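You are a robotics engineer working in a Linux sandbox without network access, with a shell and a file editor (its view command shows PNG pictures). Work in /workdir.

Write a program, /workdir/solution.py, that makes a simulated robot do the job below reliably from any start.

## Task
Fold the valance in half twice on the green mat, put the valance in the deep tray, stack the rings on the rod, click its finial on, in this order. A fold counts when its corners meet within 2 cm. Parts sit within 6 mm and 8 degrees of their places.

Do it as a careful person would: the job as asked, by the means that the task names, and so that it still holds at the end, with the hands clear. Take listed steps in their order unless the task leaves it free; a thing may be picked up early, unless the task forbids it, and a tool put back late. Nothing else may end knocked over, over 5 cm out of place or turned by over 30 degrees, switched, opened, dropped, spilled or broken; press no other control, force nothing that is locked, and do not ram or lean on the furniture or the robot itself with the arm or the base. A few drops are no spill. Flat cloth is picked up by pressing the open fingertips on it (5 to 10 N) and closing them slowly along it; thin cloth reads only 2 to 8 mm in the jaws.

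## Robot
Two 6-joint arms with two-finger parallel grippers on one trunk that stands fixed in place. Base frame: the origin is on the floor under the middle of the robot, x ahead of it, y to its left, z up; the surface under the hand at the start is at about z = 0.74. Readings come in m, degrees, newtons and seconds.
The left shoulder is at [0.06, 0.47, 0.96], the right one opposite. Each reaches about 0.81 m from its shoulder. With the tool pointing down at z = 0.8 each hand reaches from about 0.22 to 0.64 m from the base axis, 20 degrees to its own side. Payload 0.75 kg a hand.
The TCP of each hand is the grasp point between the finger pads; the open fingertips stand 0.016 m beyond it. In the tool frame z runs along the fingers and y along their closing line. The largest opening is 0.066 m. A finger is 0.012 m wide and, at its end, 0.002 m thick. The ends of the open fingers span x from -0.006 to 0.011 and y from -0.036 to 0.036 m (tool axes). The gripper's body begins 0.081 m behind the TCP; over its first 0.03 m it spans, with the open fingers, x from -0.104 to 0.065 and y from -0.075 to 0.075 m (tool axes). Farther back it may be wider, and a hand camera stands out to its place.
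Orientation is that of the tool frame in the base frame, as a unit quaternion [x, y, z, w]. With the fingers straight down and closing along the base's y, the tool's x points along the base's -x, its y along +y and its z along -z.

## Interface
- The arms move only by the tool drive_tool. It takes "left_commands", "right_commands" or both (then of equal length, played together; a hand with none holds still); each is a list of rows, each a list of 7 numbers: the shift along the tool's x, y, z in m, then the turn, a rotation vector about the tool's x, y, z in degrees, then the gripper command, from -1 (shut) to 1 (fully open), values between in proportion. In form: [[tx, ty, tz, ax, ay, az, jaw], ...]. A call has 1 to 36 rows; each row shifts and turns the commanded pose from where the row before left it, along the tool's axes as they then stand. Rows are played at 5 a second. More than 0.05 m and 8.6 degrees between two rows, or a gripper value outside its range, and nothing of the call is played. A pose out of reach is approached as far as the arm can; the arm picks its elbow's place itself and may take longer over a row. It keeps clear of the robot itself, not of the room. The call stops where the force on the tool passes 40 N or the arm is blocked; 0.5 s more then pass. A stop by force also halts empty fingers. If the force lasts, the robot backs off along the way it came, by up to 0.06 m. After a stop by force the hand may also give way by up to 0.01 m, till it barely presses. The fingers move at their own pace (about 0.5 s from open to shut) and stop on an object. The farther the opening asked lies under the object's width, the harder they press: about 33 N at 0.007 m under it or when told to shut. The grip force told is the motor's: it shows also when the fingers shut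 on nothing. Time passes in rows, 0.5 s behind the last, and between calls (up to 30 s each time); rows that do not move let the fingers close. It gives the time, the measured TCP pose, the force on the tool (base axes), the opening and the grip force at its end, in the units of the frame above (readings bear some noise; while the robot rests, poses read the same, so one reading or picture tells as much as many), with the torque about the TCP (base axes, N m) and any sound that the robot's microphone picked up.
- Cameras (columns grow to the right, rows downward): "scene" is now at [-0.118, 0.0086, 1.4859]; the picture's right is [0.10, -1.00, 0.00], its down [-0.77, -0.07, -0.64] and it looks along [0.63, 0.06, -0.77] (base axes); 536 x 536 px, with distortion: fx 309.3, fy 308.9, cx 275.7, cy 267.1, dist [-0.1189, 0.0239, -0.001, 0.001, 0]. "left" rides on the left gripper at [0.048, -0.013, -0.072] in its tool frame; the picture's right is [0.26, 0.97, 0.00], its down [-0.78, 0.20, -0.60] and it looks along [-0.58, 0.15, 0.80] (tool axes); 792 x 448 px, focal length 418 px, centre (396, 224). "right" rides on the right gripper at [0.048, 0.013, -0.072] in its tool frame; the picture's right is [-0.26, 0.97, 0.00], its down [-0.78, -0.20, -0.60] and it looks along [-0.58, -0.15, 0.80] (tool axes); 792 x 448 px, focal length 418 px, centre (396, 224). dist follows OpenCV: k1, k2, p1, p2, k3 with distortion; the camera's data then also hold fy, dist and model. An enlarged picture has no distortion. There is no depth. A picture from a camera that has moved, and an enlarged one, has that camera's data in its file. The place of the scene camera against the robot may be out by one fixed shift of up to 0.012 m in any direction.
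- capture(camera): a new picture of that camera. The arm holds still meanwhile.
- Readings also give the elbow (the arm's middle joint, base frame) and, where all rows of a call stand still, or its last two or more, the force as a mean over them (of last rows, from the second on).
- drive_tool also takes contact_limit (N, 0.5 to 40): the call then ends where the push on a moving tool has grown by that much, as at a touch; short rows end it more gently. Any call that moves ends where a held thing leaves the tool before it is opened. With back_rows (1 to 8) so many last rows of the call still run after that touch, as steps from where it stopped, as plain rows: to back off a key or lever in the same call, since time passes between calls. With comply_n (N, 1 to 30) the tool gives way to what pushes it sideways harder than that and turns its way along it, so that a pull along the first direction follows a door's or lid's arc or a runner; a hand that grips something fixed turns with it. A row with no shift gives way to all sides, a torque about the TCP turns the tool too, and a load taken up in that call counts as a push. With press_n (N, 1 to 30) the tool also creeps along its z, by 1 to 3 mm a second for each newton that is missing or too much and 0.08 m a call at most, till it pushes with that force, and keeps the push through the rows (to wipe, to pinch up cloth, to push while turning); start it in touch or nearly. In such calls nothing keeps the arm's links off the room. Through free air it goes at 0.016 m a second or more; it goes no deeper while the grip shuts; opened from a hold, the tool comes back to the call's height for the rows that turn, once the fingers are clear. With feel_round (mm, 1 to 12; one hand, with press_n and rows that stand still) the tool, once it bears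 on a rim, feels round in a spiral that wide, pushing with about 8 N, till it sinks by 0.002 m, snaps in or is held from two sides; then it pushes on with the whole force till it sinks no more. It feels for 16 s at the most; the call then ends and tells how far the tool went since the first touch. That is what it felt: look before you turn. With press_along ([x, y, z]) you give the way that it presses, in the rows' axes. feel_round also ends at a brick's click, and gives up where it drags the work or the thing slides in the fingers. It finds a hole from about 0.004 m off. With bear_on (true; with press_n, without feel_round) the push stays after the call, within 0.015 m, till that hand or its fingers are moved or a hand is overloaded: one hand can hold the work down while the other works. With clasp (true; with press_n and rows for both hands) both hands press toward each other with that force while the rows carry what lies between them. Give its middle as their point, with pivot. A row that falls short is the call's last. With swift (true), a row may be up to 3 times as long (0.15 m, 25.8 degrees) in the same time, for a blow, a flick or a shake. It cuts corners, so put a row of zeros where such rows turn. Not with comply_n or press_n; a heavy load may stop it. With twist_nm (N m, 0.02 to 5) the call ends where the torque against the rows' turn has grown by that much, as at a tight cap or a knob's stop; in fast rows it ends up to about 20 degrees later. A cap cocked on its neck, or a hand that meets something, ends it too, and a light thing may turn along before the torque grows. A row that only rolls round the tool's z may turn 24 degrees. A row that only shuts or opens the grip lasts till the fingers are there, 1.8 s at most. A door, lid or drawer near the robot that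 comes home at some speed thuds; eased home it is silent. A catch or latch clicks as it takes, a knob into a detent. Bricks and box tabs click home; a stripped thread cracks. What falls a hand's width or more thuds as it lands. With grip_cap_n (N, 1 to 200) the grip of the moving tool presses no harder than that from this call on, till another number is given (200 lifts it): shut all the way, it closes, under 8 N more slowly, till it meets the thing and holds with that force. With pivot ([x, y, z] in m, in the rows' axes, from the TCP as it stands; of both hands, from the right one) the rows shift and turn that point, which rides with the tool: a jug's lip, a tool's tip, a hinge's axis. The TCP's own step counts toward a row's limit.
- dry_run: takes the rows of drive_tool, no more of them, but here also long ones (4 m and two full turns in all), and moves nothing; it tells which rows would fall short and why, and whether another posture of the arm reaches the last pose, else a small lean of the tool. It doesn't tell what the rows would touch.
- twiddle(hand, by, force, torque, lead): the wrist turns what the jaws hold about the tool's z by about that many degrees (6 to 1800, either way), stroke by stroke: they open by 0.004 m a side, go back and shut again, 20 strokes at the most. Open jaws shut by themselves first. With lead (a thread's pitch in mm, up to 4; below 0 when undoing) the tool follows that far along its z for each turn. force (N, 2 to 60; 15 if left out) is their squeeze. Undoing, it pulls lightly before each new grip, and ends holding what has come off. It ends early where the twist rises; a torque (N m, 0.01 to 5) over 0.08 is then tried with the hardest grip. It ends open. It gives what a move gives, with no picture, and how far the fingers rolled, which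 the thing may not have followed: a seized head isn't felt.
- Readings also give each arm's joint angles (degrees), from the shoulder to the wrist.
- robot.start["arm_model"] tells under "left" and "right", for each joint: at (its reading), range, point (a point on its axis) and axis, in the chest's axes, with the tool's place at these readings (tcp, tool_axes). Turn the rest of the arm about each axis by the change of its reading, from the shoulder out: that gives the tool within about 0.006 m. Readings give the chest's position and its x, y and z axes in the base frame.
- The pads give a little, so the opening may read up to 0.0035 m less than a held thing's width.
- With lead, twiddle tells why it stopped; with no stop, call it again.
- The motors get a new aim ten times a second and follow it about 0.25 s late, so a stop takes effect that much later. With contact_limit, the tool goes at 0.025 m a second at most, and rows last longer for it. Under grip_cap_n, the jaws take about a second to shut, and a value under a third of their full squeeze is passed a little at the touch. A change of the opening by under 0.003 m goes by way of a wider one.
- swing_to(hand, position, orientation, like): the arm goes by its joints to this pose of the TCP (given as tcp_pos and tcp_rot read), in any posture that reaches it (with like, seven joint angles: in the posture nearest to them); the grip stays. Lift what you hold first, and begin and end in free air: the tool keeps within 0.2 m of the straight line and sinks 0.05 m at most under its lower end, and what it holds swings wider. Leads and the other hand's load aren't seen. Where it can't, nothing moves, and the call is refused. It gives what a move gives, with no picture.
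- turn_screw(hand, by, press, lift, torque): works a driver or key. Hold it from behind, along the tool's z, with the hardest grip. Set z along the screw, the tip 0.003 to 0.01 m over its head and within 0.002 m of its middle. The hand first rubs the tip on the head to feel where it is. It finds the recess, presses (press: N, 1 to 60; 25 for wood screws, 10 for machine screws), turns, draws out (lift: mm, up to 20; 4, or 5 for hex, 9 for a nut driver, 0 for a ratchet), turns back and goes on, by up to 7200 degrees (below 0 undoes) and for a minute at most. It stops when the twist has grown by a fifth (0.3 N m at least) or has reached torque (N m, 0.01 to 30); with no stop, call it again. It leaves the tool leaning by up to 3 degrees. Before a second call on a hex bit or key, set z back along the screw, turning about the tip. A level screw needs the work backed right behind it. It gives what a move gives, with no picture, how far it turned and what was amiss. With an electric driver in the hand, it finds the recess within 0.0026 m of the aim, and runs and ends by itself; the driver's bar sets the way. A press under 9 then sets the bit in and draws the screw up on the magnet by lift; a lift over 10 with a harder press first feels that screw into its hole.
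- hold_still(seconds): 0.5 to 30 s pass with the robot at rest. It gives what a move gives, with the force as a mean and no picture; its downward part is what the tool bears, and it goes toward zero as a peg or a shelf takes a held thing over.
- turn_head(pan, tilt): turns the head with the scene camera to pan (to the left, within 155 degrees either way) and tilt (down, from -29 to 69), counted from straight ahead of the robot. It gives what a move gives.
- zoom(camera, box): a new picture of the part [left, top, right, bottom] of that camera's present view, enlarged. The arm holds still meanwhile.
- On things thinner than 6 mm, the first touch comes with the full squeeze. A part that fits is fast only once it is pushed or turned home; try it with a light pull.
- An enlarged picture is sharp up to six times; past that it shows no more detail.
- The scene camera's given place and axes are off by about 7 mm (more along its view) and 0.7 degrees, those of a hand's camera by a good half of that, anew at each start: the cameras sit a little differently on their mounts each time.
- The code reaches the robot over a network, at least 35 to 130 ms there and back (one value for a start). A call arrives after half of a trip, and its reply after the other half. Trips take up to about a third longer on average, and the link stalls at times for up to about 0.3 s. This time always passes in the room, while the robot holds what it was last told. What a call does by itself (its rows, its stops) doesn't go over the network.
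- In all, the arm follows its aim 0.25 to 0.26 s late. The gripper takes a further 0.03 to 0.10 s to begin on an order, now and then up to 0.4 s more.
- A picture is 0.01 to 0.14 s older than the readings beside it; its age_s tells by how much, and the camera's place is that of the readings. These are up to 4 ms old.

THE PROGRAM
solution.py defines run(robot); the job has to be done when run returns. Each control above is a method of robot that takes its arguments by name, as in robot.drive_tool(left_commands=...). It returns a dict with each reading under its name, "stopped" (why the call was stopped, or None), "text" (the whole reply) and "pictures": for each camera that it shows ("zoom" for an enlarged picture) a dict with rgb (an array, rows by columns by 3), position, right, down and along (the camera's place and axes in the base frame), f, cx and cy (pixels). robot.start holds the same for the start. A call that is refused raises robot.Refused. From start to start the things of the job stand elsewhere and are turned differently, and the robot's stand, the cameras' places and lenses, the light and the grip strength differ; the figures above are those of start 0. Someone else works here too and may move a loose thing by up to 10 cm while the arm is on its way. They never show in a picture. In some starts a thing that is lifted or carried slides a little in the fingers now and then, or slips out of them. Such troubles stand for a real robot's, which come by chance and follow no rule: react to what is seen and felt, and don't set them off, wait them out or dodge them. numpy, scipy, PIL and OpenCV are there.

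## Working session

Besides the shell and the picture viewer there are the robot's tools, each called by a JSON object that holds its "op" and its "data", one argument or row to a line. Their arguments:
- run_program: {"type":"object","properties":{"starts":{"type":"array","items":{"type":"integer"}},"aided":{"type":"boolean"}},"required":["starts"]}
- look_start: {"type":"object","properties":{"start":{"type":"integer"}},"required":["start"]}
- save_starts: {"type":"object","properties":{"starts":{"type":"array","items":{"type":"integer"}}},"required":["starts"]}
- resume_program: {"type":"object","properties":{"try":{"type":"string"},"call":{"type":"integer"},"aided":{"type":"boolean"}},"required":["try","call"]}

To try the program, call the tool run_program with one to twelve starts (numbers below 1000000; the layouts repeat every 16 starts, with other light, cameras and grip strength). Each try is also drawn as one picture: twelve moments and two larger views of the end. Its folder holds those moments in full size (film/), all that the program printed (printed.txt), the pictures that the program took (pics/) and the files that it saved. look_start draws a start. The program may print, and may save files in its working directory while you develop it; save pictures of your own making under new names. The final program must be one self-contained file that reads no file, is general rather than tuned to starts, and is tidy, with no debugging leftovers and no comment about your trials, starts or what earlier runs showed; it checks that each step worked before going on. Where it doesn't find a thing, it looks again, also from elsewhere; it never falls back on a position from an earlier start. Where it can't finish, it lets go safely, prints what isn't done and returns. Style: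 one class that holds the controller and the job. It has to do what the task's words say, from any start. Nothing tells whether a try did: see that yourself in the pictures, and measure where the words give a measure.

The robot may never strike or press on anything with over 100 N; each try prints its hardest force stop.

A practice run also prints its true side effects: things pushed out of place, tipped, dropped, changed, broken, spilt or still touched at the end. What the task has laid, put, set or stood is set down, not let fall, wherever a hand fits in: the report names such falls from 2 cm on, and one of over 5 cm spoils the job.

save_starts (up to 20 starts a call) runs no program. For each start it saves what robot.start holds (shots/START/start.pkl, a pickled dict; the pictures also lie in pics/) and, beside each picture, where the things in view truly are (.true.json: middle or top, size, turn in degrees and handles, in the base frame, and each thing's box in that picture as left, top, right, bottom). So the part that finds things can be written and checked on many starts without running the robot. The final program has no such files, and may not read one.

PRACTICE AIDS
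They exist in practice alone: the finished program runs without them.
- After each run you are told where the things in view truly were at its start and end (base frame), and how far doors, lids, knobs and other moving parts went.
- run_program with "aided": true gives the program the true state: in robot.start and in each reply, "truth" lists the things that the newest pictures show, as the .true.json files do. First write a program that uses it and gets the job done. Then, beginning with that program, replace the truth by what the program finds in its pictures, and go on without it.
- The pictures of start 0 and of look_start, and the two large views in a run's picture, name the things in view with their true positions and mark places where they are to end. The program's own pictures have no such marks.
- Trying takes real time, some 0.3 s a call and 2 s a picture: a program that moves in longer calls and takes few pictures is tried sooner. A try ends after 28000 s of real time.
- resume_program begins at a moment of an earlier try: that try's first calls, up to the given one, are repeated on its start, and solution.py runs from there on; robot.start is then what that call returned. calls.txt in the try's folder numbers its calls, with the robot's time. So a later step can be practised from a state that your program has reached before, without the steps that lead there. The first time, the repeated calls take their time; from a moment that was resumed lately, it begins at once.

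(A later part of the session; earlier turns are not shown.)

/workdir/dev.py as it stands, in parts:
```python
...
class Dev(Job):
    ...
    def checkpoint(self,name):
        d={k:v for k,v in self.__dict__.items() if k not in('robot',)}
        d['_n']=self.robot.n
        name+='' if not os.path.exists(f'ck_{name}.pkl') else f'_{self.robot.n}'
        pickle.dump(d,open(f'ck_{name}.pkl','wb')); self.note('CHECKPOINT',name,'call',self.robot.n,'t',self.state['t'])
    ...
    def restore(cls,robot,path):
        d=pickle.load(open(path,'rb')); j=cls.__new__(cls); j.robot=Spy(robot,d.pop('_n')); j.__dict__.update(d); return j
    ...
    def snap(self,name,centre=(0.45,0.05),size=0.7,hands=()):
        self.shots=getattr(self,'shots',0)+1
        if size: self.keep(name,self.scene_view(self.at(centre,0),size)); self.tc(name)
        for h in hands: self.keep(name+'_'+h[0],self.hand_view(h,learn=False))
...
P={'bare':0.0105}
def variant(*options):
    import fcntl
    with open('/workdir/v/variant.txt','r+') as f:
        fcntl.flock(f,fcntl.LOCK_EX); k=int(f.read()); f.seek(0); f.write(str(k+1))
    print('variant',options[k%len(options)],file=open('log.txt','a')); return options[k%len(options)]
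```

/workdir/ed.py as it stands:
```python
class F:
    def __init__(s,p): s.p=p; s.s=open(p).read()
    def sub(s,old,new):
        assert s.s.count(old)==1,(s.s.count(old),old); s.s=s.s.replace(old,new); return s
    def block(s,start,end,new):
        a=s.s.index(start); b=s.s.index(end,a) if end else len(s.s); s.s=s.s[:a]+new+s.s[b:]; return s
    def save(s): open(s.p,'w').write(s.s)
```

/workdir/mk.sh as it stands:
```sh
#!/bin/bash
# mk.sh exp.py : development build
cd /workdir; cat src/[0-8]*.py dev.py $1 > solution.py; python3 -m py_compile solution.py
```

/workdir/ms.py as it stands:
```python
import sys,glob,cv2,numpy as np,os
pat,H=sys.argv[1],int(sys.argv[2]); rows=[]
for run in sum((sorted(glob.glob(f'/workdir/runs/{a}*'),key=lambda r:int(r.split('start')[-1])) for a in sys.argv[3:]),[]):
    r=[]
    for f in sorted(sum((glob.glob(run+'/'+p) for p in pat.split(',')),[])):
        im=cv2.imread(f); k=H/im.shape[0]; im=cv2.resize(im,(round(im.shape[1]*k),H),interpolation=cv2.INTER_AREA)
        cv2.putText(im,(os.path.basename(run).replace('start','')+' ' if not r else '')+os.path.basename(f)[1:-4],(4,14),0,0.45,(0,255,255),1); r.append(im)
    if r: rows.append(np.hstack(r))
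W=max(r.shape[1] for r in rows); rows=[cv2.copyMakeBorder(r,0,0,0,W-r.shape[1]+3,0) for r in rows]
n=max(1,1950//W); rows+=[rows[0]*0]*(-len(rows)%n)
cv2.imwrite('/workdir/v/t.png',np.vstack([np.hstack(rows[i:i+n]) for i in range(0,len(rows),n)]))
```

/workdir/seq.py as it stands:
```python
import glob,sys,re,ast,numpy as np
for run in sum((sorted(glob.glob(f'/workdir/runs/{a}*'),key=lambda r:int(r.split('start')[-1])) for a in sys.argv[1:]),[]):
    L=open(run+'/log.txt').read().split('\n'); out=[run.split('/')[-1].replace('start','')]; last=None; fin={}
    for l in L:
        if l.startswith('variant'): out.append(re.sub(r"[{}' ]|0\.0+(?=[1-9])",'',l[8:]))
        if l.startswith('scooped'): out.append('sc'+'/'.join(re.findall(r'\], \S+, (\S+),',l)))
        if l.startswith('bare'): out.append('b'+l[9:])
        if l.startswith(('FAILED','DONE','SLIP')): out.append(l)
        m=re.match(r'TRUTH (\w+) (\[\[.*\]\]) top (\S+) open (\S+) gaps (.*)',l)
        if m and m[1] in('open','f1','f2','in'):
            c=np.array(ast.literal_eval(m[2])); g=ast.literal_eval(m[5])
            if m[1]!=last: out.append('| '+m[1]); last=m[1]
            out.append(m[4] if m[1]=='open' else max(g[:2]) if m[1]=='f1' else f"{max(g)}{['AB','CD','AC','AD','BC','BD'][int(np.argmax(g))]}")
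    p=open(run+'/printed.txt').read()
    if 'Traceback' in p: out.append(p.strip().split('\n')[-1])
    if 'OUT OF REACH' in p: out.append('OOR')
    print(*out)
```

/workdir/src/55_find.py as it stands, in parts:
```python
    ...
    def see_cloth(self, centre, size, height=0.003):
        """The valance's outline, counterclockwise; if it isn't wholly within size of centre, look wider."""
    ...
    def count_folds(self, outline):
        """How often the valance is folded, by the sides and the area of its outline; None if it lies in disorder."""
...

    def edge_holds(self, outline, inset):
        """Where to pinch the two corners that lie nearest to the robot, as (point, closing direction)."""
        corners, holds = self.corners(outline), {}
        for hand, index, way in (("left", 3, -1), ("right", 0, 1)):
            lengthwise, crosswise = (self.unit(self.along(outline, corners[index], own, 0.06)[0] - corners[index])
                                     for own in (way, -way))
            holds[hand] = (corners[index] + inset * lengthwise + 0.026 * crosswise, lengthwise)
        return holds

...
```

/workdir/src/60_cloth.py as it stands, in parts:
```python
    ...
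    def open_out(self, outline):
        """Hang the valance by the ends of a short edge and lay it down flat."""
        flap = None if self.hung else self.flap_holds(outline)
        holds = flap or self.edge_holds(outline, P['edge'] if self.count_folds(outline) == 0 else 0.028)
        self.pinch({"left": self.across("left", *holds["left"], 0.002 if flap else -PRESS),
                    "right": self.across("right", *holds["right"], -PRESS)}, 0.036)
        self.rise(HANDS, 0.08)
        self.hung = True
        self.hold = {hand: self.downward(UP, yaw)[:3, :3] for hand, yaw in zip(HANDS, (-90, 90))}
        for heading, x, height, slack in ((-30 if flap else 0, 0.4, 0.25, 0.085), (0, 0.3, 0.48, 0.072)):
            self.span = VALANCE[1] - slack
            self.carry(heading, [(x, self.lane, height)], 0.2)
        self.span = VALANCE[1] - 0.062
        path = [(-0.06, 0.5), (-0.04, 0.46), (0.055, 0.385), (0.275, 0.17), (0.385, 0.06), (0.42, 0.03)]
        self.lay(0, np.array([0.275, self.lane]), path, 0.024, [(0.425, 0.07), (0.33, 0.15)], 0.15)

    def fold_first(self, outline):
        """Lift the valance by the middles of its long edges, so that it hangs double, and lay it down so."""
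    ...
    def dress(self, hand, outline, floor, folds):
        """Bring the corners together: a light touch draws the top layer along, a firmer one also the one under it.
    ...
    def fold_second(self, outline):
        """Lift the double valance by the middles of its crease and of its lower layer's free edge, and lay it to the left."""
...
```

{"op": "resume_program", "data": {
  "try": "075_start308",
  "call": 58,
  "aided": true
}}

```text
start 308: the program ran to its end; ended at 266 s after 91 calls; force stops 0; side effects: none; picture: runs/076_start308/film.png
truly, at the start (base frame, m): valance middle [0.434, 0.012, 0.746], its own corners [[0.379, -0.011, 0.742], [0.331, -0.234, 0.745], [0.425, 0.038, 0.754], [0.553, 0.255, 0.742]], 60% lying open; green mat top [0.612, 0.019, 0.74], turned -90.0 degrees; curtain ring rod middle [0.509, 0.308, 0.785], turned -93.0 degrees; curtain ring middle [0.266, 0.476, 0.745], turned 109.0 degrees; curtain ring middle [0.514, 0.399, 0.745], turned -169.0 degrees; curtain ring middle [0.595, 0.374, 0.745], turned -69.0 degrees; curtain ring middle [0.309, 0.332, 0.75], turned -82.0 degrees; curtain ring middle [0.349, 0.44, 0.745], turned 33.0 degrees; ball finial middle [0.426, 0.484, 0.755], turned 74.0 degrees; curtain ring tray middle [0.319, 0.312, 0.744], turned -89.0 degrees
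truly, at the end (base frame, m): valance middle [0.386, 0.032, 0.742], its own corners [[0.293, -0.166, 0.741], [0.289, -0.103, 0.741], [0.274, 0.227, 0.741], [0.288, 0.174, 0.741]], 54% lying open; green mat top [0.612, 0.019, 0.74], turned -90.0 degrees; order tray top [0.416, -0.393, 0.745], turned -90.0 degrees; curtain ring rod middle [0.509, 0.308, 0.785], turned -93.0 degrees; curtain ring middle [0.266, 0.476, 0.745], turned 109.0 degrees; curtain ring middle [0.514, 0.399, 0.745], turned -169.0 degrees; curtain ring middle [0.595, 0.374, 0.745], turned -69.0 degrees; curtain ring middle [0.309, 0.332, 0.75], turned -82.0 degrees; curtain ring middle [0.349, 0.44, 0.745], turned 33.0 degrees; ball finial middle [0.426, 0.484, 0.755], turned 74.0 degrees; curtain ring tray middle [0.319, 0.312, 0.744], turned -89.0 degrees; deep tray middle [0.416, -0.393, 0.755], turned -90.0 degrees; bobbin case middle [0.35, -0.62, 0.747], turned -90.0 degrees; hem guide middle [0.275, -0.664, 0.748], turned -90.0 degrees; bobbin cover middle [0.445, -0.625, 0.758], turned -90.0 degrees; wound bobbin middle [0.35, -0.69, 0.746], turned -90.0 degrees
```

{"op": "resume_program", "data": {
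  "try": "075_start306",
  "call": 98,
  "aided": true
}}

```text
start 306: the program ran to its end; ended at 349 s after 85 calls; force stops 0; side effects: none; picture: runs/077_start306/film.png
truly, at the start (base frame, m): valance middle [0.434, 0.011, 0.746], its own corners [[0.379, -0.011, 0.742], [0.331, -0.235, 0.745], [0.425, 0.037, 0.754], [0.553, 0.255, 0.742]], 60% lying open; green mat top [0.612, 0.019, 0.74], turned -90.0 degrees; order tray top [0.403, -0.368, 0.745], turned -88.0 degrees; curtain ring rod middle [0.515, 0.31, 0.785], turned -90.0 degrees; curtain ring middle [0.315, 0.296, 0.75], turned 159.0 degrees; curtain ring middle [0.362, 0.483, 0.745], turned -103.0 degrees; curtain ring middle [0.489, 0.514, 0.745], turned -98.0 degrees; curtain ring middle [0.4, 0.371, 0.75], turned 6.0 degrees; curtain ring middle [0.565, 0.398, 0.745], turned 35.0 degrees; ball finial middle [0.257, 0.357, 0.76], turned 80.0 degrees; curtain ring tray middle [0.333, 0.324, 0.744], turned -88.0 degrees; deep tray middle [0.403, -0.368, 0.755], turned -88.0 degrees
truly, at the end (base frame, m): valance middle [0.384, 0.031, 0.742], its own corners [[0.275, -0.159, 0.741], [0.272, -0.139, 0.742], [0.271, 0.215, 0.741], [0.303, 0.166, 0.741]], 51% lying open; green mat top [0.612, 0.019, 0.74], turned -90.0 degrees; order tray top [0.403, -0.368, 0.745], turned -88.0 degrees; curtain ring rod middle [0.515, 0.31, 0.785], turned -90.0 degrees; curtain ring middle [0.315, 0.296, 0.75], turned 159.0 degrees; curtain ring middle [0.362, 0.483, 0.745], turned -103.0 degrees; curtain ring middle [0.489, 0.514, 0.745], turned -98.0 degrees; curtain ring middle [0.4, 0.371, 0.75], turned 6.0 degrees; curtain ring middle [0.565, 0.398, 0.745], turned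 35.0 degrees; ball finial middle [0.257, 0.357, 0.76], turned 80.0 degrees; curtain ring tray middle [0.333, 0.324, 0.744], turned -88.0 degrees; deep tray middle [0.403, -0.368, 0.755], turned -88.0 degrees; bobbin case middle [0.35, -0.62, 0.747], turned -90.0 degrees; hem guide middle [0.275, -0.664, 0.748], turned -90.0 degrees; bobbin cover middle [0.445, -0.625, 0.758], turned -90.0 degrees; wound bobbin middle [0.35, -0.69, 0.746], turned -90.0 degrees
```

```bash
cd /workdir; for r in runs/07[67]*; do grep -v '^corners\|^CHECK' $r/log.txt | cut -c1-170; done; python3 ms.py 's*_cloth.png' 270 076 077
```

```text
TRUTH f1 [[271, -154, 6], [292, -146, 1], [288, 208, 1], [265, 196, 18]] top 0.759 open 0.5 gaps [23, 31, 362, 350, 354, 343]
STOP #63 t=96 l n=6 at [303.2 173.1   2. ] err [0. 0. 0.] [0. 0. 0.] F [1.4, 0.1, 3.2] gap 20.8 2.1  stopped in row 3 (left hand): the held thing left the tool; the comma
STOP #63 t=96 r n=6 at [ 302.3 -128.     0.6] err [0. 0. 0.] [0. 0. 0.] F [-1.2, -0.2, 3.6] gap 22.6 0.1  stopped in row 3 (left hand): the held thing left the tool; the 
STOP #64 t=97 l n=2 at [303.4 172.4   2.8] err [0. 0. 0.] [0. 0. 0.] F [0.3, -0.4, 2.1] gap 2.9 2.3  stopped in row 2 (left hand): the held thing left the tool; the comma
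STOP #64 t=97 r n=2 at [ 301.9 -127.8    0.8] err [0. 0. 0.] [0. 0. 0.] F [-0.6, 0.0, 2.2] gap 3.5 2.7  stopped in row 2 (left hand): the held thing left the tool; the co
pinched #65 t=98 [('l', [304.0, 172.0, 3.0], 2.0, 2.4, 7.9), ('r', [302.0, -128.0, 1.0], 1.9, 2.6, 7.9)]
TRUTH open [[698, -140, 5], [289, -104, 1], [328, 232, 1], [680, 207, 7]] top 0.762 open 0.89 gaps [411, 353, 525, 347, 338, 500]
pinched #81 t=130 [('l', [560.0, 216.0, 1.0], 4.5, 2.7, 7.9), ('r', [527.0, -105.0, 1.0], 4.3, 2.7, 7.9)]
TRUTH f1 [[271, -149, 1], [274, -151, 2], [260, 201, 1], [287, 205, 5]] top 0.756 open 0.53 gaps [4, 28, 350, 354, 352, 356]
top [15.7  4.9] [3.8 6.7] [ 7.3 -1. ]
STOP #93 t=154 l n=6 at [286.6 174.2   1.6] err [0. 0. 0.] [0. 0. 0.] F [-0.1, 1.5, 6.9] gap 3.8 0.2  stopped in row 6 (left hand): the held thing left the tool; the comm
STOP #93 t=154 r n=6 at [ 297.6 -124.2    1.2] err [0. 0. 0.] [0. 0. 0.] F [0.1, -1.5, 2.6] gap 3.2 0.5  stopped in row 6 (left hand): the held thing left the tool; the c
pinched #95 t=158 [('l', [287.0, 173.0, 4.0], 0.6, 2.7, 8.3), ('r', [298.0, -124.0, 1.0], 1.4, 2.6, 7.8)]
TRUTH open [[272, -159, 1], [680, -132, 3], [700, 205, 9], [275, 197, 4]] top 0.758 open 0.92 gaps [409, 425, 562, 356, 338, 522]
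STOP #110 t=188 l n=6 at [515.4 192.    0.6] err [0. 0. 0.] [0. 0. 0.] F [1.0, -0.8, 3.2] gap 3.0 1.1  stopped in row 6 (right hand): the held thing left the tool; the co
STOP #110 t=188 r n=6 at [ 511.7 -131.     0.1] err [0. 0. 0.] [0. 0. 0.] F [-0.1, 0.0, 3.8] gap 3.4 0.3  stopped in row 6 (right hand): the held thing left the tool; the
pinched #112 t=190 [('l', [515.0, 192.0, 1.0], 0.6, 2.4, 8.6), ('r', [512.0, -131.0, 0.0], 4.2, 2.7, 8.0)]
TRUTH f1 [[271, -157, 1], [301, -112, 1], [271, 217, 1], [269, 198, 3]] top 0.754 open 0.52 gaps [54, 19, 374, 355, 330, 312]
top [ 1. 18.] [ 3.1 -0. ] [ 3.1 -1. ]
pinched #127 t=219 [('l', [297.0, 184.0, 1.0], 8.7, 2.6, 8.9), ('r', [298.0, -129.0, 1.0], 7.0, 2.6, 8.3)]
TRUTH open [[695, -143, 3], [316, -111, 1], [274, 216, 1], [669, 202, 3]] top 0.764 open 0.88 gaps [380, 395, 553, 346, 330, 472]
pinched #141 t=249 [('l', [513.0, 203.0, 0.0], 10.1, 2.7, 8.6), ('r', [539.0, -111.0, 1.0], 3.4, 2.7, 5.7)]
TRUTH open [[289, -166, 1], [285, -103, 1], [270, 227, 1], [284, 174, 1]] top 0.755 open 0.54 gaps [63, 55, 393, 340, 330, 277]
top [-1.3 24. ] [2.2 2.4] [ 8. -1.]
TRUTH open [[260, -113, 3], [266, -103, 1], [298, 218, 1], [302, 203, 7]] top 0.772 open 0.47 gaps [12, 17, 333, 319, 323, 308]
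pinched #104 t=162 [('l', [325.0, 181.0, 2.0], 4.4, 2.7, 8.4), ('r', [294.0, -86.0, 1.0], 6.1, 2.4, 8.1)]
TRUTH open [[681, -139, 2], [277, -119, 3], [270, 229, 1], [677, 201, 3]] top 0.769 open 0.89 gaps [404, 408, 552, 340, 348, 512]
pinched #118 t=197 [('l', [509.0, 210.0, 1.0], 8.6, 2.4, 8.2), ('r', [515.0, -104.0, 0.0], 2.4, 2.7, 8.6)]
TRUTH f1 [[272, -161, 1], [274, -135, 6], [269, 214, 1], [270, 196, 1]] top 0.761 open 0.51 gaps [27, 18, 375, 357, 349, 331]
top [-3.3 23.9] [1.9 0. ] [ 1.9 -1. ]
pinched #131 t=228 [('l', [299.0, 181.0, 2.0], 10.2, 3.0, 8.1), ('r', [300.0, -129.0, 1.0], 10.8, 2.7, 8.6)]
TRUTH open [[276, -139, 1], [694, -116, 32], [685, 212, 12], [287, 215, 1]] top 0.774 open 0.91 gaps [420, 398, 539, 354, 329, 526]
pinched #145 t=263 [('l', [528.0, 205.0, 1.0], 4.6, 2.7, 8.4), ('r', [516.0, -117.0, -0.0], 5.5, 2.7, 8.4)]
TRUTH f1 [[270, -159, 1], [272, -139, 1], [272, 214, 1], [270, 195, 3]] top 0.755 open 0.52 gaps [20, 19, 373, 354, 353, 334]
top [ 2. 19.] [4.3 2.9] [ 6.4 -1. ]
STOP #157 t=287 l n=6 at [296.8 183.2   2. ] err [0. 0. 0.] [0. 0. 0.] F [0.5, 0.5, 4.3] gap 22.5 0.1  stopped in row 3 (left hand): the held thing left the tool; the com
STOP #157 t=287 r n=6 at [ 299.5 -130.2    1.1] err [0. 0. 0.] [0. 0. 0.] F [0.7, 0.2, 4.7] gap 19.2 0.0  stopped in row 3 (left hand): the held thing left the tool; the 
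pinched #159 t=290 [('l', [297.0, 183.0, 2.0], 1.9, 2.7, 8.1), ('r', [299.0, -130.0, 1.0], 1.0, 2.4, 8.1)]
TRUTH open [[698, -140, 1], [288, -131, 1], [286, 224, 1], [688, 193, 3]] top 0.776 open 0.88 gaps [410, 403, 550, 333, 355, 515]
pinched #175 t=328 [('l', [527.0, 201.0, 1.0], 6.0, 2.7, 8.1), ('r', [527.0, -109.0, 0.0], 3.9, 2.4, 14.9)]
TRUTH f1 [[274, -160, 1], [271, -140, 2], [270, 214, 1], [302, 165, 1]] top 0.762 open 0.51 gaps [20, 59, 374, 326, 354, 307]
top [-0.3 23.1] [2.8 2.1] [ 2.7 -0.9]
```

View /workdir/v/t.png

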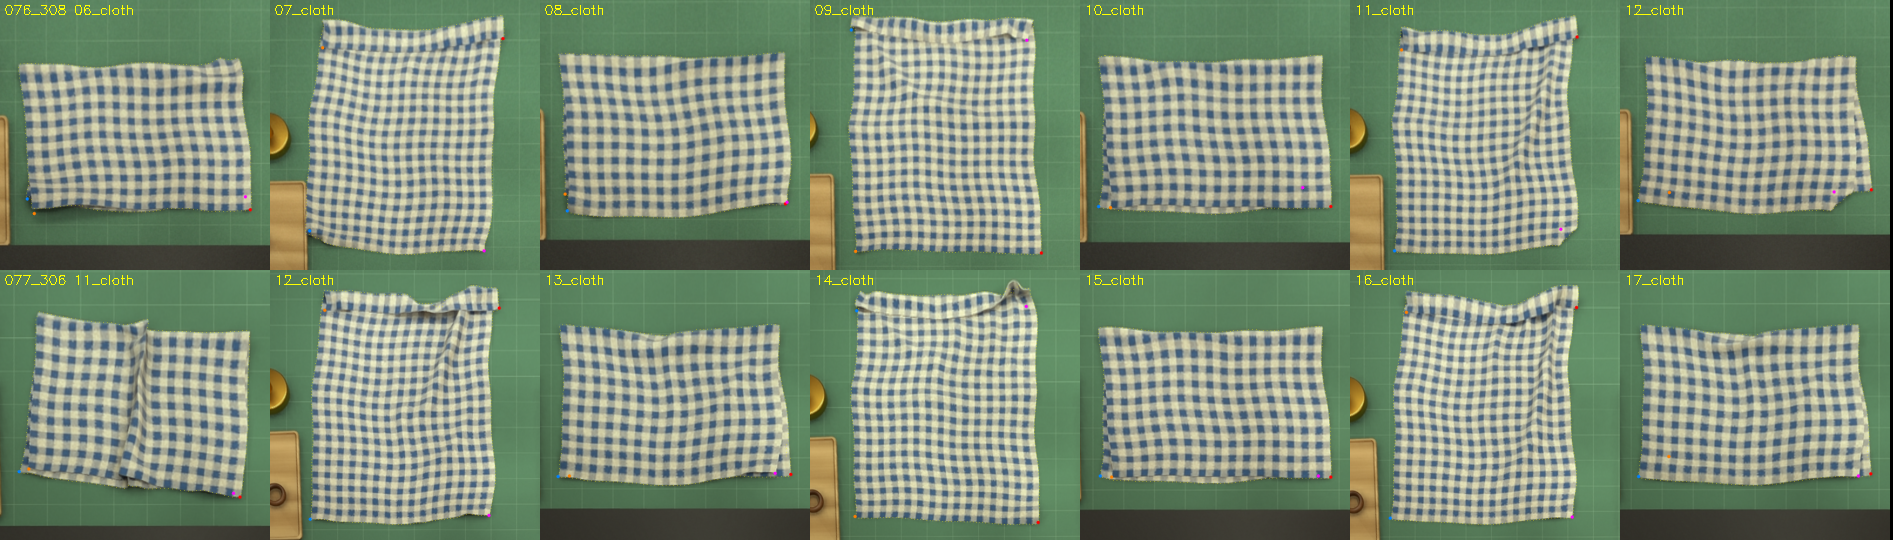

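```bash
cd /workdir; python3 - <<'E'
from ed import F
f=F('src/55_find.py')
f.sub("def edge_holds(self, outline):","def edge_holds(self, outline, inset):").sub("0.028 * lengthwise + 0.026 * crosswise","inset * lengthwise + 0.026 * crosswise").save()
f=F('src/60_cloth.py')
f.sub("flap or self.edge_holds(outline)","flap or self.edge_holds(outline, P['edge'] if self.count_folds(outline) == 0 else 0.028)").save()
E
grep -n CHECK runs/076_start308/log.txt runs/077_start306/log.txt; sed -n '/def open_out/,/def fold_first/p' src/60_cloth.py
cat > e52.py <<'E'
def run(robot):
    P.update(variant({'edge':0.01}))
    r='076_start308' if robot.start['t']<150 else '077_start306'
    j=Dev.restore(robot,f'/workdir/runs/{r}/ck_flat.pkl')
    see=lambda:j.see_cloth((0.5,j.lane),0.7)
    o=see()
    j.open_out(o); o=see(); j.checkpoint('flat')
    j.fold_first(o); o=see()
    o,a=j.dress('left',o,0,1); j.fold_second(o); o=see(); j.dress('left',o,0,2)
E
./mk.sh e52.py
```

```text
runs/076_start308/log.txt:10:CHECKPOINT flat call 76 t 120.0
runs/076_start308/log.txt:15:CHECKPOINT f1 call 89 t 147.2
runs/076_start308/log.txt:21:CHECKPOINT flat_106 call 106 t 179.6
runs/076_start308/log.txt:28:CHECKPOINT f1_122 call 122 t 208.8
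runs/076_start308/log.txt:32:CHECKPOINT flat_136 call 136 t 239.3
runs/076_start308/log.txt:37:CHECKPOINT f1_149 call 149 t 265.8
runs/077_start306/log.txt:6:CHECKPOINT flat call 113 t 181.9
runs/077_start306/log.txt:11:CHECKPOINT f1 call 126 t 213.9
runs/077_start306/log.txt:15:CHECKPOINT flat_140 call 140 t 248.2
runs/077_start306/log.txt:20:CHECKPOINT f1_153 call 153 t 280.1
runs/077_start306/log.txt:26:CHECKPOINT flat_170 call 170 t 311.9
runs/077_start306/log.txt:31:CHECKPOINT f1_183 call 183 t 348.6
    def open_out(self, outline):
        """Hang the valance by the ends of a short edge and lay it down flat."""
        flap = None if self.hung else self.flap_holds(outline)
        holds = flap or self.edge_holds(outline, P['edge'] if self.count_folds(outline) == 0 else 0.028)
        self.pinch({"left": self.across("left", *holds["left"], 0.002 if flap else -PRESS),
                    "right": self.across("right", *holds["right"], -PRESS)}, 0.036)
        self.rise(HANDS, 0.08)
        self.hung = True
        self.hold = {hand: self.downward(UP, yaw)[:3, :3] for hand, yaw in zip(HANDS, (-90, 90))}
        for heading, x, height, slack in ((-30 if flap else 0, 0.4, 0.25, 0.085), (0, 0.3, 0.48, 0.072)):
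            self.span = VALANCE[1] - slack
            self.carry(heading, [(x, self.lane, height)], 0.2)
        self.span = VALANCE[1] - 0.062
        path = [(-0.06, 0.5), (-0.04, 0.46), (0.055, 0.385), (0.275, 0.17), (0.385, 0.06), (0.42, 0.03)]
        self.lay(0, np.array([0.275, self.lane]), path, 0.024, [(0.425, 0.07), (0.33, 0.15)], 0.15)

    def fold_first(self, outline):
```

{"op": "resume_program", "data": {
  "try": "076_start308",
  "call": 76,
  "aided": true
}}

```text
start 308: the program ran to its end; ended at 303 s after 109 calls; force stops 0; side effects: none; picture: runs/078_start308/film.png
truly, at the start (base frame, m): valance middle [0.434, 0.012, 0.746], its own corners [[0.379, -0.011, 0.742], [0.331, -0.234, 0.745], [0.425, 0.038, 0.754], [0.553, 0.255, 0.742]], 60% lying open; green mat top [0.612, 0.019, 0.74], turned -90.0 degrees; curtain ring rod middle [0.509, 0.308, 0.785], turned -93.0 degrees; curtain ring middle [0.266, 0.476, 0.745], turned 109.0 degrees; curtain ring middle [0.514, 0.399, 0.745], turned -169.0 degrees; curtain ring middle [0.595, 0.374, 0.745], turned -69.0 degrees; curtain ring middle [0.309, 0.332, 0.75], turned -82.0 degrees; curtain ring middle [0.349, 0.44, 0.745], turned 33.0 degrees; ball finial middle [0.426, 0.484, 0.755], turned 74.0 degrees; curtain ring tray middle [0.319, 0.312, 0.744], turned -89.0 degrees
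truly, at the end (base frame, m): valance middle [0.388, 0.101, 0.744], its own corners [[0.262, 0.169, 0.741], [0.285, 0.168, 0.746], [0.273, 0.184, 0.741], [0.278, 0.181, 0.751]], 27% lying open; green mat top [0.612, 0.019, 0.74], turned -90.0 degrees; order tray top [0.416, -0.393, 0.745], turned -90.0 degrees; curtain ring rod middle [0.509, 0.308, 0.785], turned -93.0 degrees; curtain ring middle [0.266, 0.476, 0.745], turned 109.0 degrees; curtain ring middle [0.514, 0.399, 0.745], turned -169.0 degrees; curtain ring middle [0.595, 0.374, 0.745], turned -69.0 degrees; curtain ring middle [0.309, 0.332, 0.75], turned -82.0 degrees; curtain ring middle [0.349, 0.44, 0.745], turned 33.0 degrees; ball finial middle [0.426, 0.484, 0.755], turned 74.0 degrees; curtain ring tray middle [0.319, 0.312, 0.744], turned -89.0 degrees; deep tray middle [0.416, -0.393, 0.755], turned -90.0 degrees; bobbin case middle [0.35, -0.62, 0.747], turned -90.0 degrees; hem guide middle [0.275, -0.664, 0.748], turned -90.0 degrees; bobbin cover middle [0.445, -0.625, 0.758], turned -90.0 degrees; wound bobbin middle [0.35, -0.69, 0.746], turned -90.0 degrees
```

{"op": "resume_program", "data": {
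  "try": "077_start306",
  "call": 113,
  "aided": true
}}

```text
start 306: the program ran to its end; ended at 329 s after 78 calls; force stops 0; side effects: none; picture: runs/079_start306/film.png
truly, at the start (base frame, m): valance middle [0.434, 0.011, 0.746], its own corners [[0.379, -0.011, 0.742], [0.331, -0.235, 0.745], [0.425, 0.037, 0.754], [0.553, 0.255, 0.742]], 60% lying open; green mat top [0.612, 0.019, 0.74], turned -90.0 degrees; order tray top [0.403, -0.368, 0.745], turned -88.0 degrees; curtain ring rod middle [0.515, 0.31, 0.785], turned -90.0 degrees; curtain ring middle [0.315, 0.296, 0.75], turned 159.0 degrees; curtain ring middle [0.362, 0.483, 0.745], turned -103.0 degrees; curtain ring middle [0.489, 0.514, 0.745], turned -98.0 degrees; curtain ring middle [0.4, 0.371, 0.75], turned 6.0 degrees; curtain ring middle [0.565, 0.398, 0.745], turned 35.0 degrees; ball finial middle [0.257, 0.357, 0.76], turned 80.0 degrees; curtain ring tray middle [0.333, 0.324, 0.744], turned -88.0 degrees; deep tray middle [0.403, -0.368, 0.755], turned -88.0 degrees
truly, at the end (base frame, m): valance middle [0.386, 0.1, 0.745], its own corners [[0.266, 0.179, 0.741], [0.273, 0.183, 0.742], [0.267, 0.186, 0.743], [0.277, 0.183, 0.747]], 26% lying open; green mat top [0.612, 0.019, 0.74], turned -90.0 degrees; order tray top [0.403, -0.368, 0.745], turned -88.0 degrees; curtain ring rod middle [0.515, 0.31, 0.785], turned -90.0 degrees; curtain ring middle [0.315, 0.296, 0.75], turned 159.0 degrees; curtain ring middle [0.362, 0.483, 0.745], turned -103.0 degrees; curtain ring middle [0.489, 0.514, 0.745], turned -98.0 degrees; curtain ring middle [0.4, 0.371, 0.75], turned 6.0 degrees; curtain ring middle [0.565, 0.398, 0.745], turned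 35.0 degrees; ball finial middle [0.257, 0.357, 0.76], turned 80.0 degrees; curtain ring tray middle [0.333, 0.324, 0.744], turned -88.0 degrees; deep tray middle [0.403, -0.368, 0.755], turned -88.0 degrees; bobbin case middle [0.35, -0.62, 0.747], turned -90.0 degrees; hem guide middle [0.275, -0.664, 0.748], turned -90.0 degrees; bobbin cover middle [0.445, -0.625, 0.758], turned -90.0 degrees; wound bobbin middle [0.35, -0.69, 0.746], turned -90.0 degrees
```

```bash
cd /workdir; python3 seq.py 078 079; for r in runs/07[89]*; do grep '^TRUTH\|^pinch' $r/log.txt | uniq | head -6 | cut -c1-170; done; python3 ms.py 's*_cloth.png' 200 078 079
```

```text
078_308 edge:1 | open 0.89 0.95 | f1 35 35 34 30 b2 | f2 27AD 27AD 25AB 25AB 25AB 24AB 24AB 24AB 24AB
079_306 edge:1 | open 0.89 1.0 | f1 19 19 11 9 9 9 b2 | f2 16AD 16AD 13AD
TRUTH open [[698, -140, 5], [289, -104, 1], [328, 232, 1], [680, 207, 7]] top 0.762 open 0.89 gaps [411, 353, 525, 347, 338, 500]
pinched #83 t=136 [('l', [325.0, 211.0, 1.0], 2.3, 2.6, 7.8), ('r', [303.0, -79.0, -0.0], 0.5, 1.9, 8.4)]
TRUTH open [[249, -156, 2], [667, -137, 9], [711, 201, 14], [253, 198, 3]] top 0.761 open 0.95 gaps [418, 458, 584, 354, 341, 533]
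pinched #99 t=168 [('l', [492.0, 193.0, 1.0], 5.1, 2.6, 7.8), ('r', [489.0, -128.0, -0.0], 8.1, 2.6, 8.3)]
TRUTH f1 [[271, -155, 1], [285, -123, 1], [278, 215, 1], [271, 199, 8]] top 0.754 open 0.51 gaps [35, 19, 370, 354, 338, 322]
TRUTH f1 [[265, -146, 1], [282, -117, 1], [282, 224, 1], [278, 208, 4]] top 0.754 open 0.52 gaps [34, 17, 370, 354, 341, 325]
TRUTH open [[681, -139, 2], [277, -119, 3], [270, 229, 1], [677, 201, 3]] top 0.769 open 0.89 gaps [404, 408, 552, 340, 348, 512]
pinched #119 t=202 [('l', [279.0, 198.0, 1.0], 6.0, 1.8, 7.8), ('r', [287.0, -92.0, -0.0], 5.5, 2.1, 7.4)]
TRUTH open [[249, -175, 1], [727, -136, 4], [710, 213, 5], [235, 179, 2]] top 0.746 open 1.0 gaps [480, 476, 603, 354, 349, 584]
pinched #133 t=233 [('l', [474.0, 189.0, 1.0], 4.5, 2.7, 8.1), ('r', [490.0, -133.0, -0.0], 6.9, 2.7, 8.9)]
TRUTH f1 [[269, -158, 1], [268, -139, 1], [273, 216, 1], [271, 198, 3]] top 0.754 open 0.53 gaps [19, 18, 374, 356, 355, 337]
TRUTH f1 [[263, -148, 3], [268, -139, 1], [274, 217, 1], [277, 207, 3]] top 0.755 open 0.52 gaps [10, 11, 365, 355, 356, 346]
```

View /workdir/v/t.png

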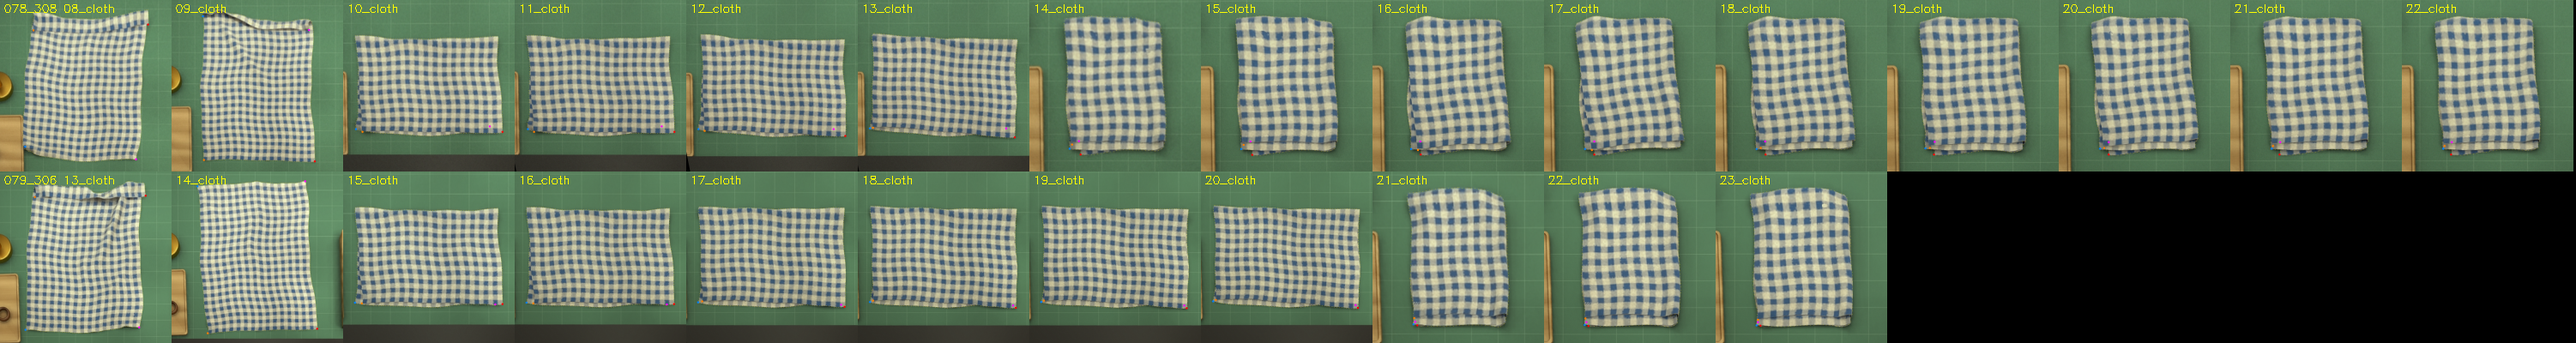

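```bash
cd /workdir; grep CHECK runs/078_start308/log.txt; cat > e53.py <<'E'
class T(Dev):
    def carry(self,*a,**k):
        super().carry(*a,**k); self.snap('c',(0.35,0.0),0.7)
        if k.get('rest'):
            self.state=self.robot.hold_still(seconds=3); self.snap('h',(0.35,0.0),0.7)
def run(robot):
    j=T.restore(robot,f'/workdir/runs/078_start308/ck_flat.pkl')
    see=lambda:j.see_cloth((0.5,j.lane),0.7)
    o=see(); j.fold_first(o); o=see()
E
./mk.sh e53.py
```

```text
CHECKPOINT flat call 94 t 157.6
```

{"op": "resume_program", "data": {
  "try": "078_start308",
  "call": 94,
  "aided": true
}}

```text
start 308: the program ran to its end; ended at 188 s after 20 calls; force stops 0; side effects: none; picture: runs/080_start308/film.png
truly, at the start (base frame, m): valance middle [0.434, 0.012, 0.746], its own corners [[0.379, -0.011, 0.742], [0.331, -0.234, 0.745], [0.425, 0.038, 0.754], [0.553, 0.255, 0.742]], 60% lying open; green mat top [0.612, 0.019, 0.74], turned -90.0 degrees; curtain ring rod middle [0.509, 0.308, 0.785], turned -93.0 degrees; curtain ring middle [0.266, 0.476, 0.745], turned 109.0 degrees; curtain ring middle [0.514, 0.399, 0.745], turned -169.0 degrees; curtain ring middle [0.595, 0.374, 0.745], turned -69.0 degrees; curtain ring middle [0.309, 0.332, 0.75], turned -82.0 degrees; curtain ring middle [0.349, 0.44, 0.745], turned 33.0 degrees; ball finial middle [0.426, 0.484, 0.755], turned 74.0 degrees; curtain ring tray middle [0.319, 0.312, 0.744], turned -89.0 degrees
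truly, at the end (base frame, m): valance middle [0.388, 0.032, 0.742], its own corners [[0.274, -0.155, 0.741], [0.288, -0.123, 0.741], [0.286, 0.215, 0.746], [0.276, 0.197, 0.759]], 51% lying open; green mat top [0.612, 0.019, 0.74], turned -90.0 degrees; order tray top [0.416, -0.393, 0.745], turned -90.0 degrees; curtain ring rod middle [0.509, 0.308, 0.785], turned -93.0 degrees; curtain ring middle [0.266, 0.476, 0.745], turned 109.0 degrees; curtain ring middle [0.514, 0.399, 0.745], turned -169.0 degrees; curtain ring middle [0.595, 0.374, 0.745], turned -69.0 degrees; curtain ring middle [0.309, 0.332, 0.75], turned -82.0 degrees; curtain ring middle [0.349, 0.44, 0.745], turned 33.0 degrees; ball finial middle [0.426, 0.484, 0.755], turned 74.0 degrees; curtain ring tray middle [0.319, 0.312, 0.744], turned -89.0 degrees; deep tray middle [0.416, -0.393, 0.755], turned -90.0 degrees; bobbin case middle [0.35, -0.62, 0.747], turned -90.0 degrees; hem guide middle [0.275, -0.664, 0.748], turned -90.0 degrees; bobbin cover middle [0.445, -0.625, 0.758], turned -90.0 degrees; wound bobbin middle [0.35, -0.69, 0.746], turned -90.0 degrees
```

```bash
cd /workdir; grep '^TRUTH\|^pinch' runs/080*/log.txt | cut -c1-130; python3 ms.py 's*_c.png,s*_h.png,s*_cloth.png' 280 080
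```

```text
TRUTH open [[249, -156, 2], [667, -137, 9], [711, 201, 14], [253, 198, 3]] top 0.761 open 0.95 gaps [418, 458, 584, 354, 341, 533]
pinched #100 t=167 [('l', [490.0, 192.0, 1.0], 8.7, 2.7, 7.9), ('r', [488.0, -128.0, 0.0], 3.1, 2.6, 8.3)]
TRUTH c [[296, -154, 2], [591, -132, 9], [636, 209, 14], [299, 197, 3]] top 0.855 open 0.71 gaps [296, 337, 498, 351, 344, 440]
TRUTH c [[408, -156, 50], [433, -138, 58], [436, 211, 58], [411, 196, 49]] top 1.026 open 0.07 gaps [32, 31, 368, 352, 349, 335]
TRUTH c [[228, -157, 28], [241, -138, 37], [243, 210, 37], [219, 195, 26]] top 1.005 open 0.08 gaps [25, 30, 367, 352, 348, 334]
TRUTH h [[227, -158, 28], [242, -139, 37], [243, 210, 37], [219, 195, 26]] top 1.005 open 0.08 gaps [26, 30, 368, 353, 349, 335]
TRUTH c [[270, -155, 1], [284, -123, 1], [282, 215, 6], [272, 197, 19]] top 0.761 open 0.5 gaps [35, 24, 370, 352, 338, 321]
TRUTH f1 [[270, -155, 1], [284, -123, 1], [282, 215, 6], [272, 197, 19]] top 0.759 open 0.51 gaps [35, 24, 370, 352, 338, 321]
```

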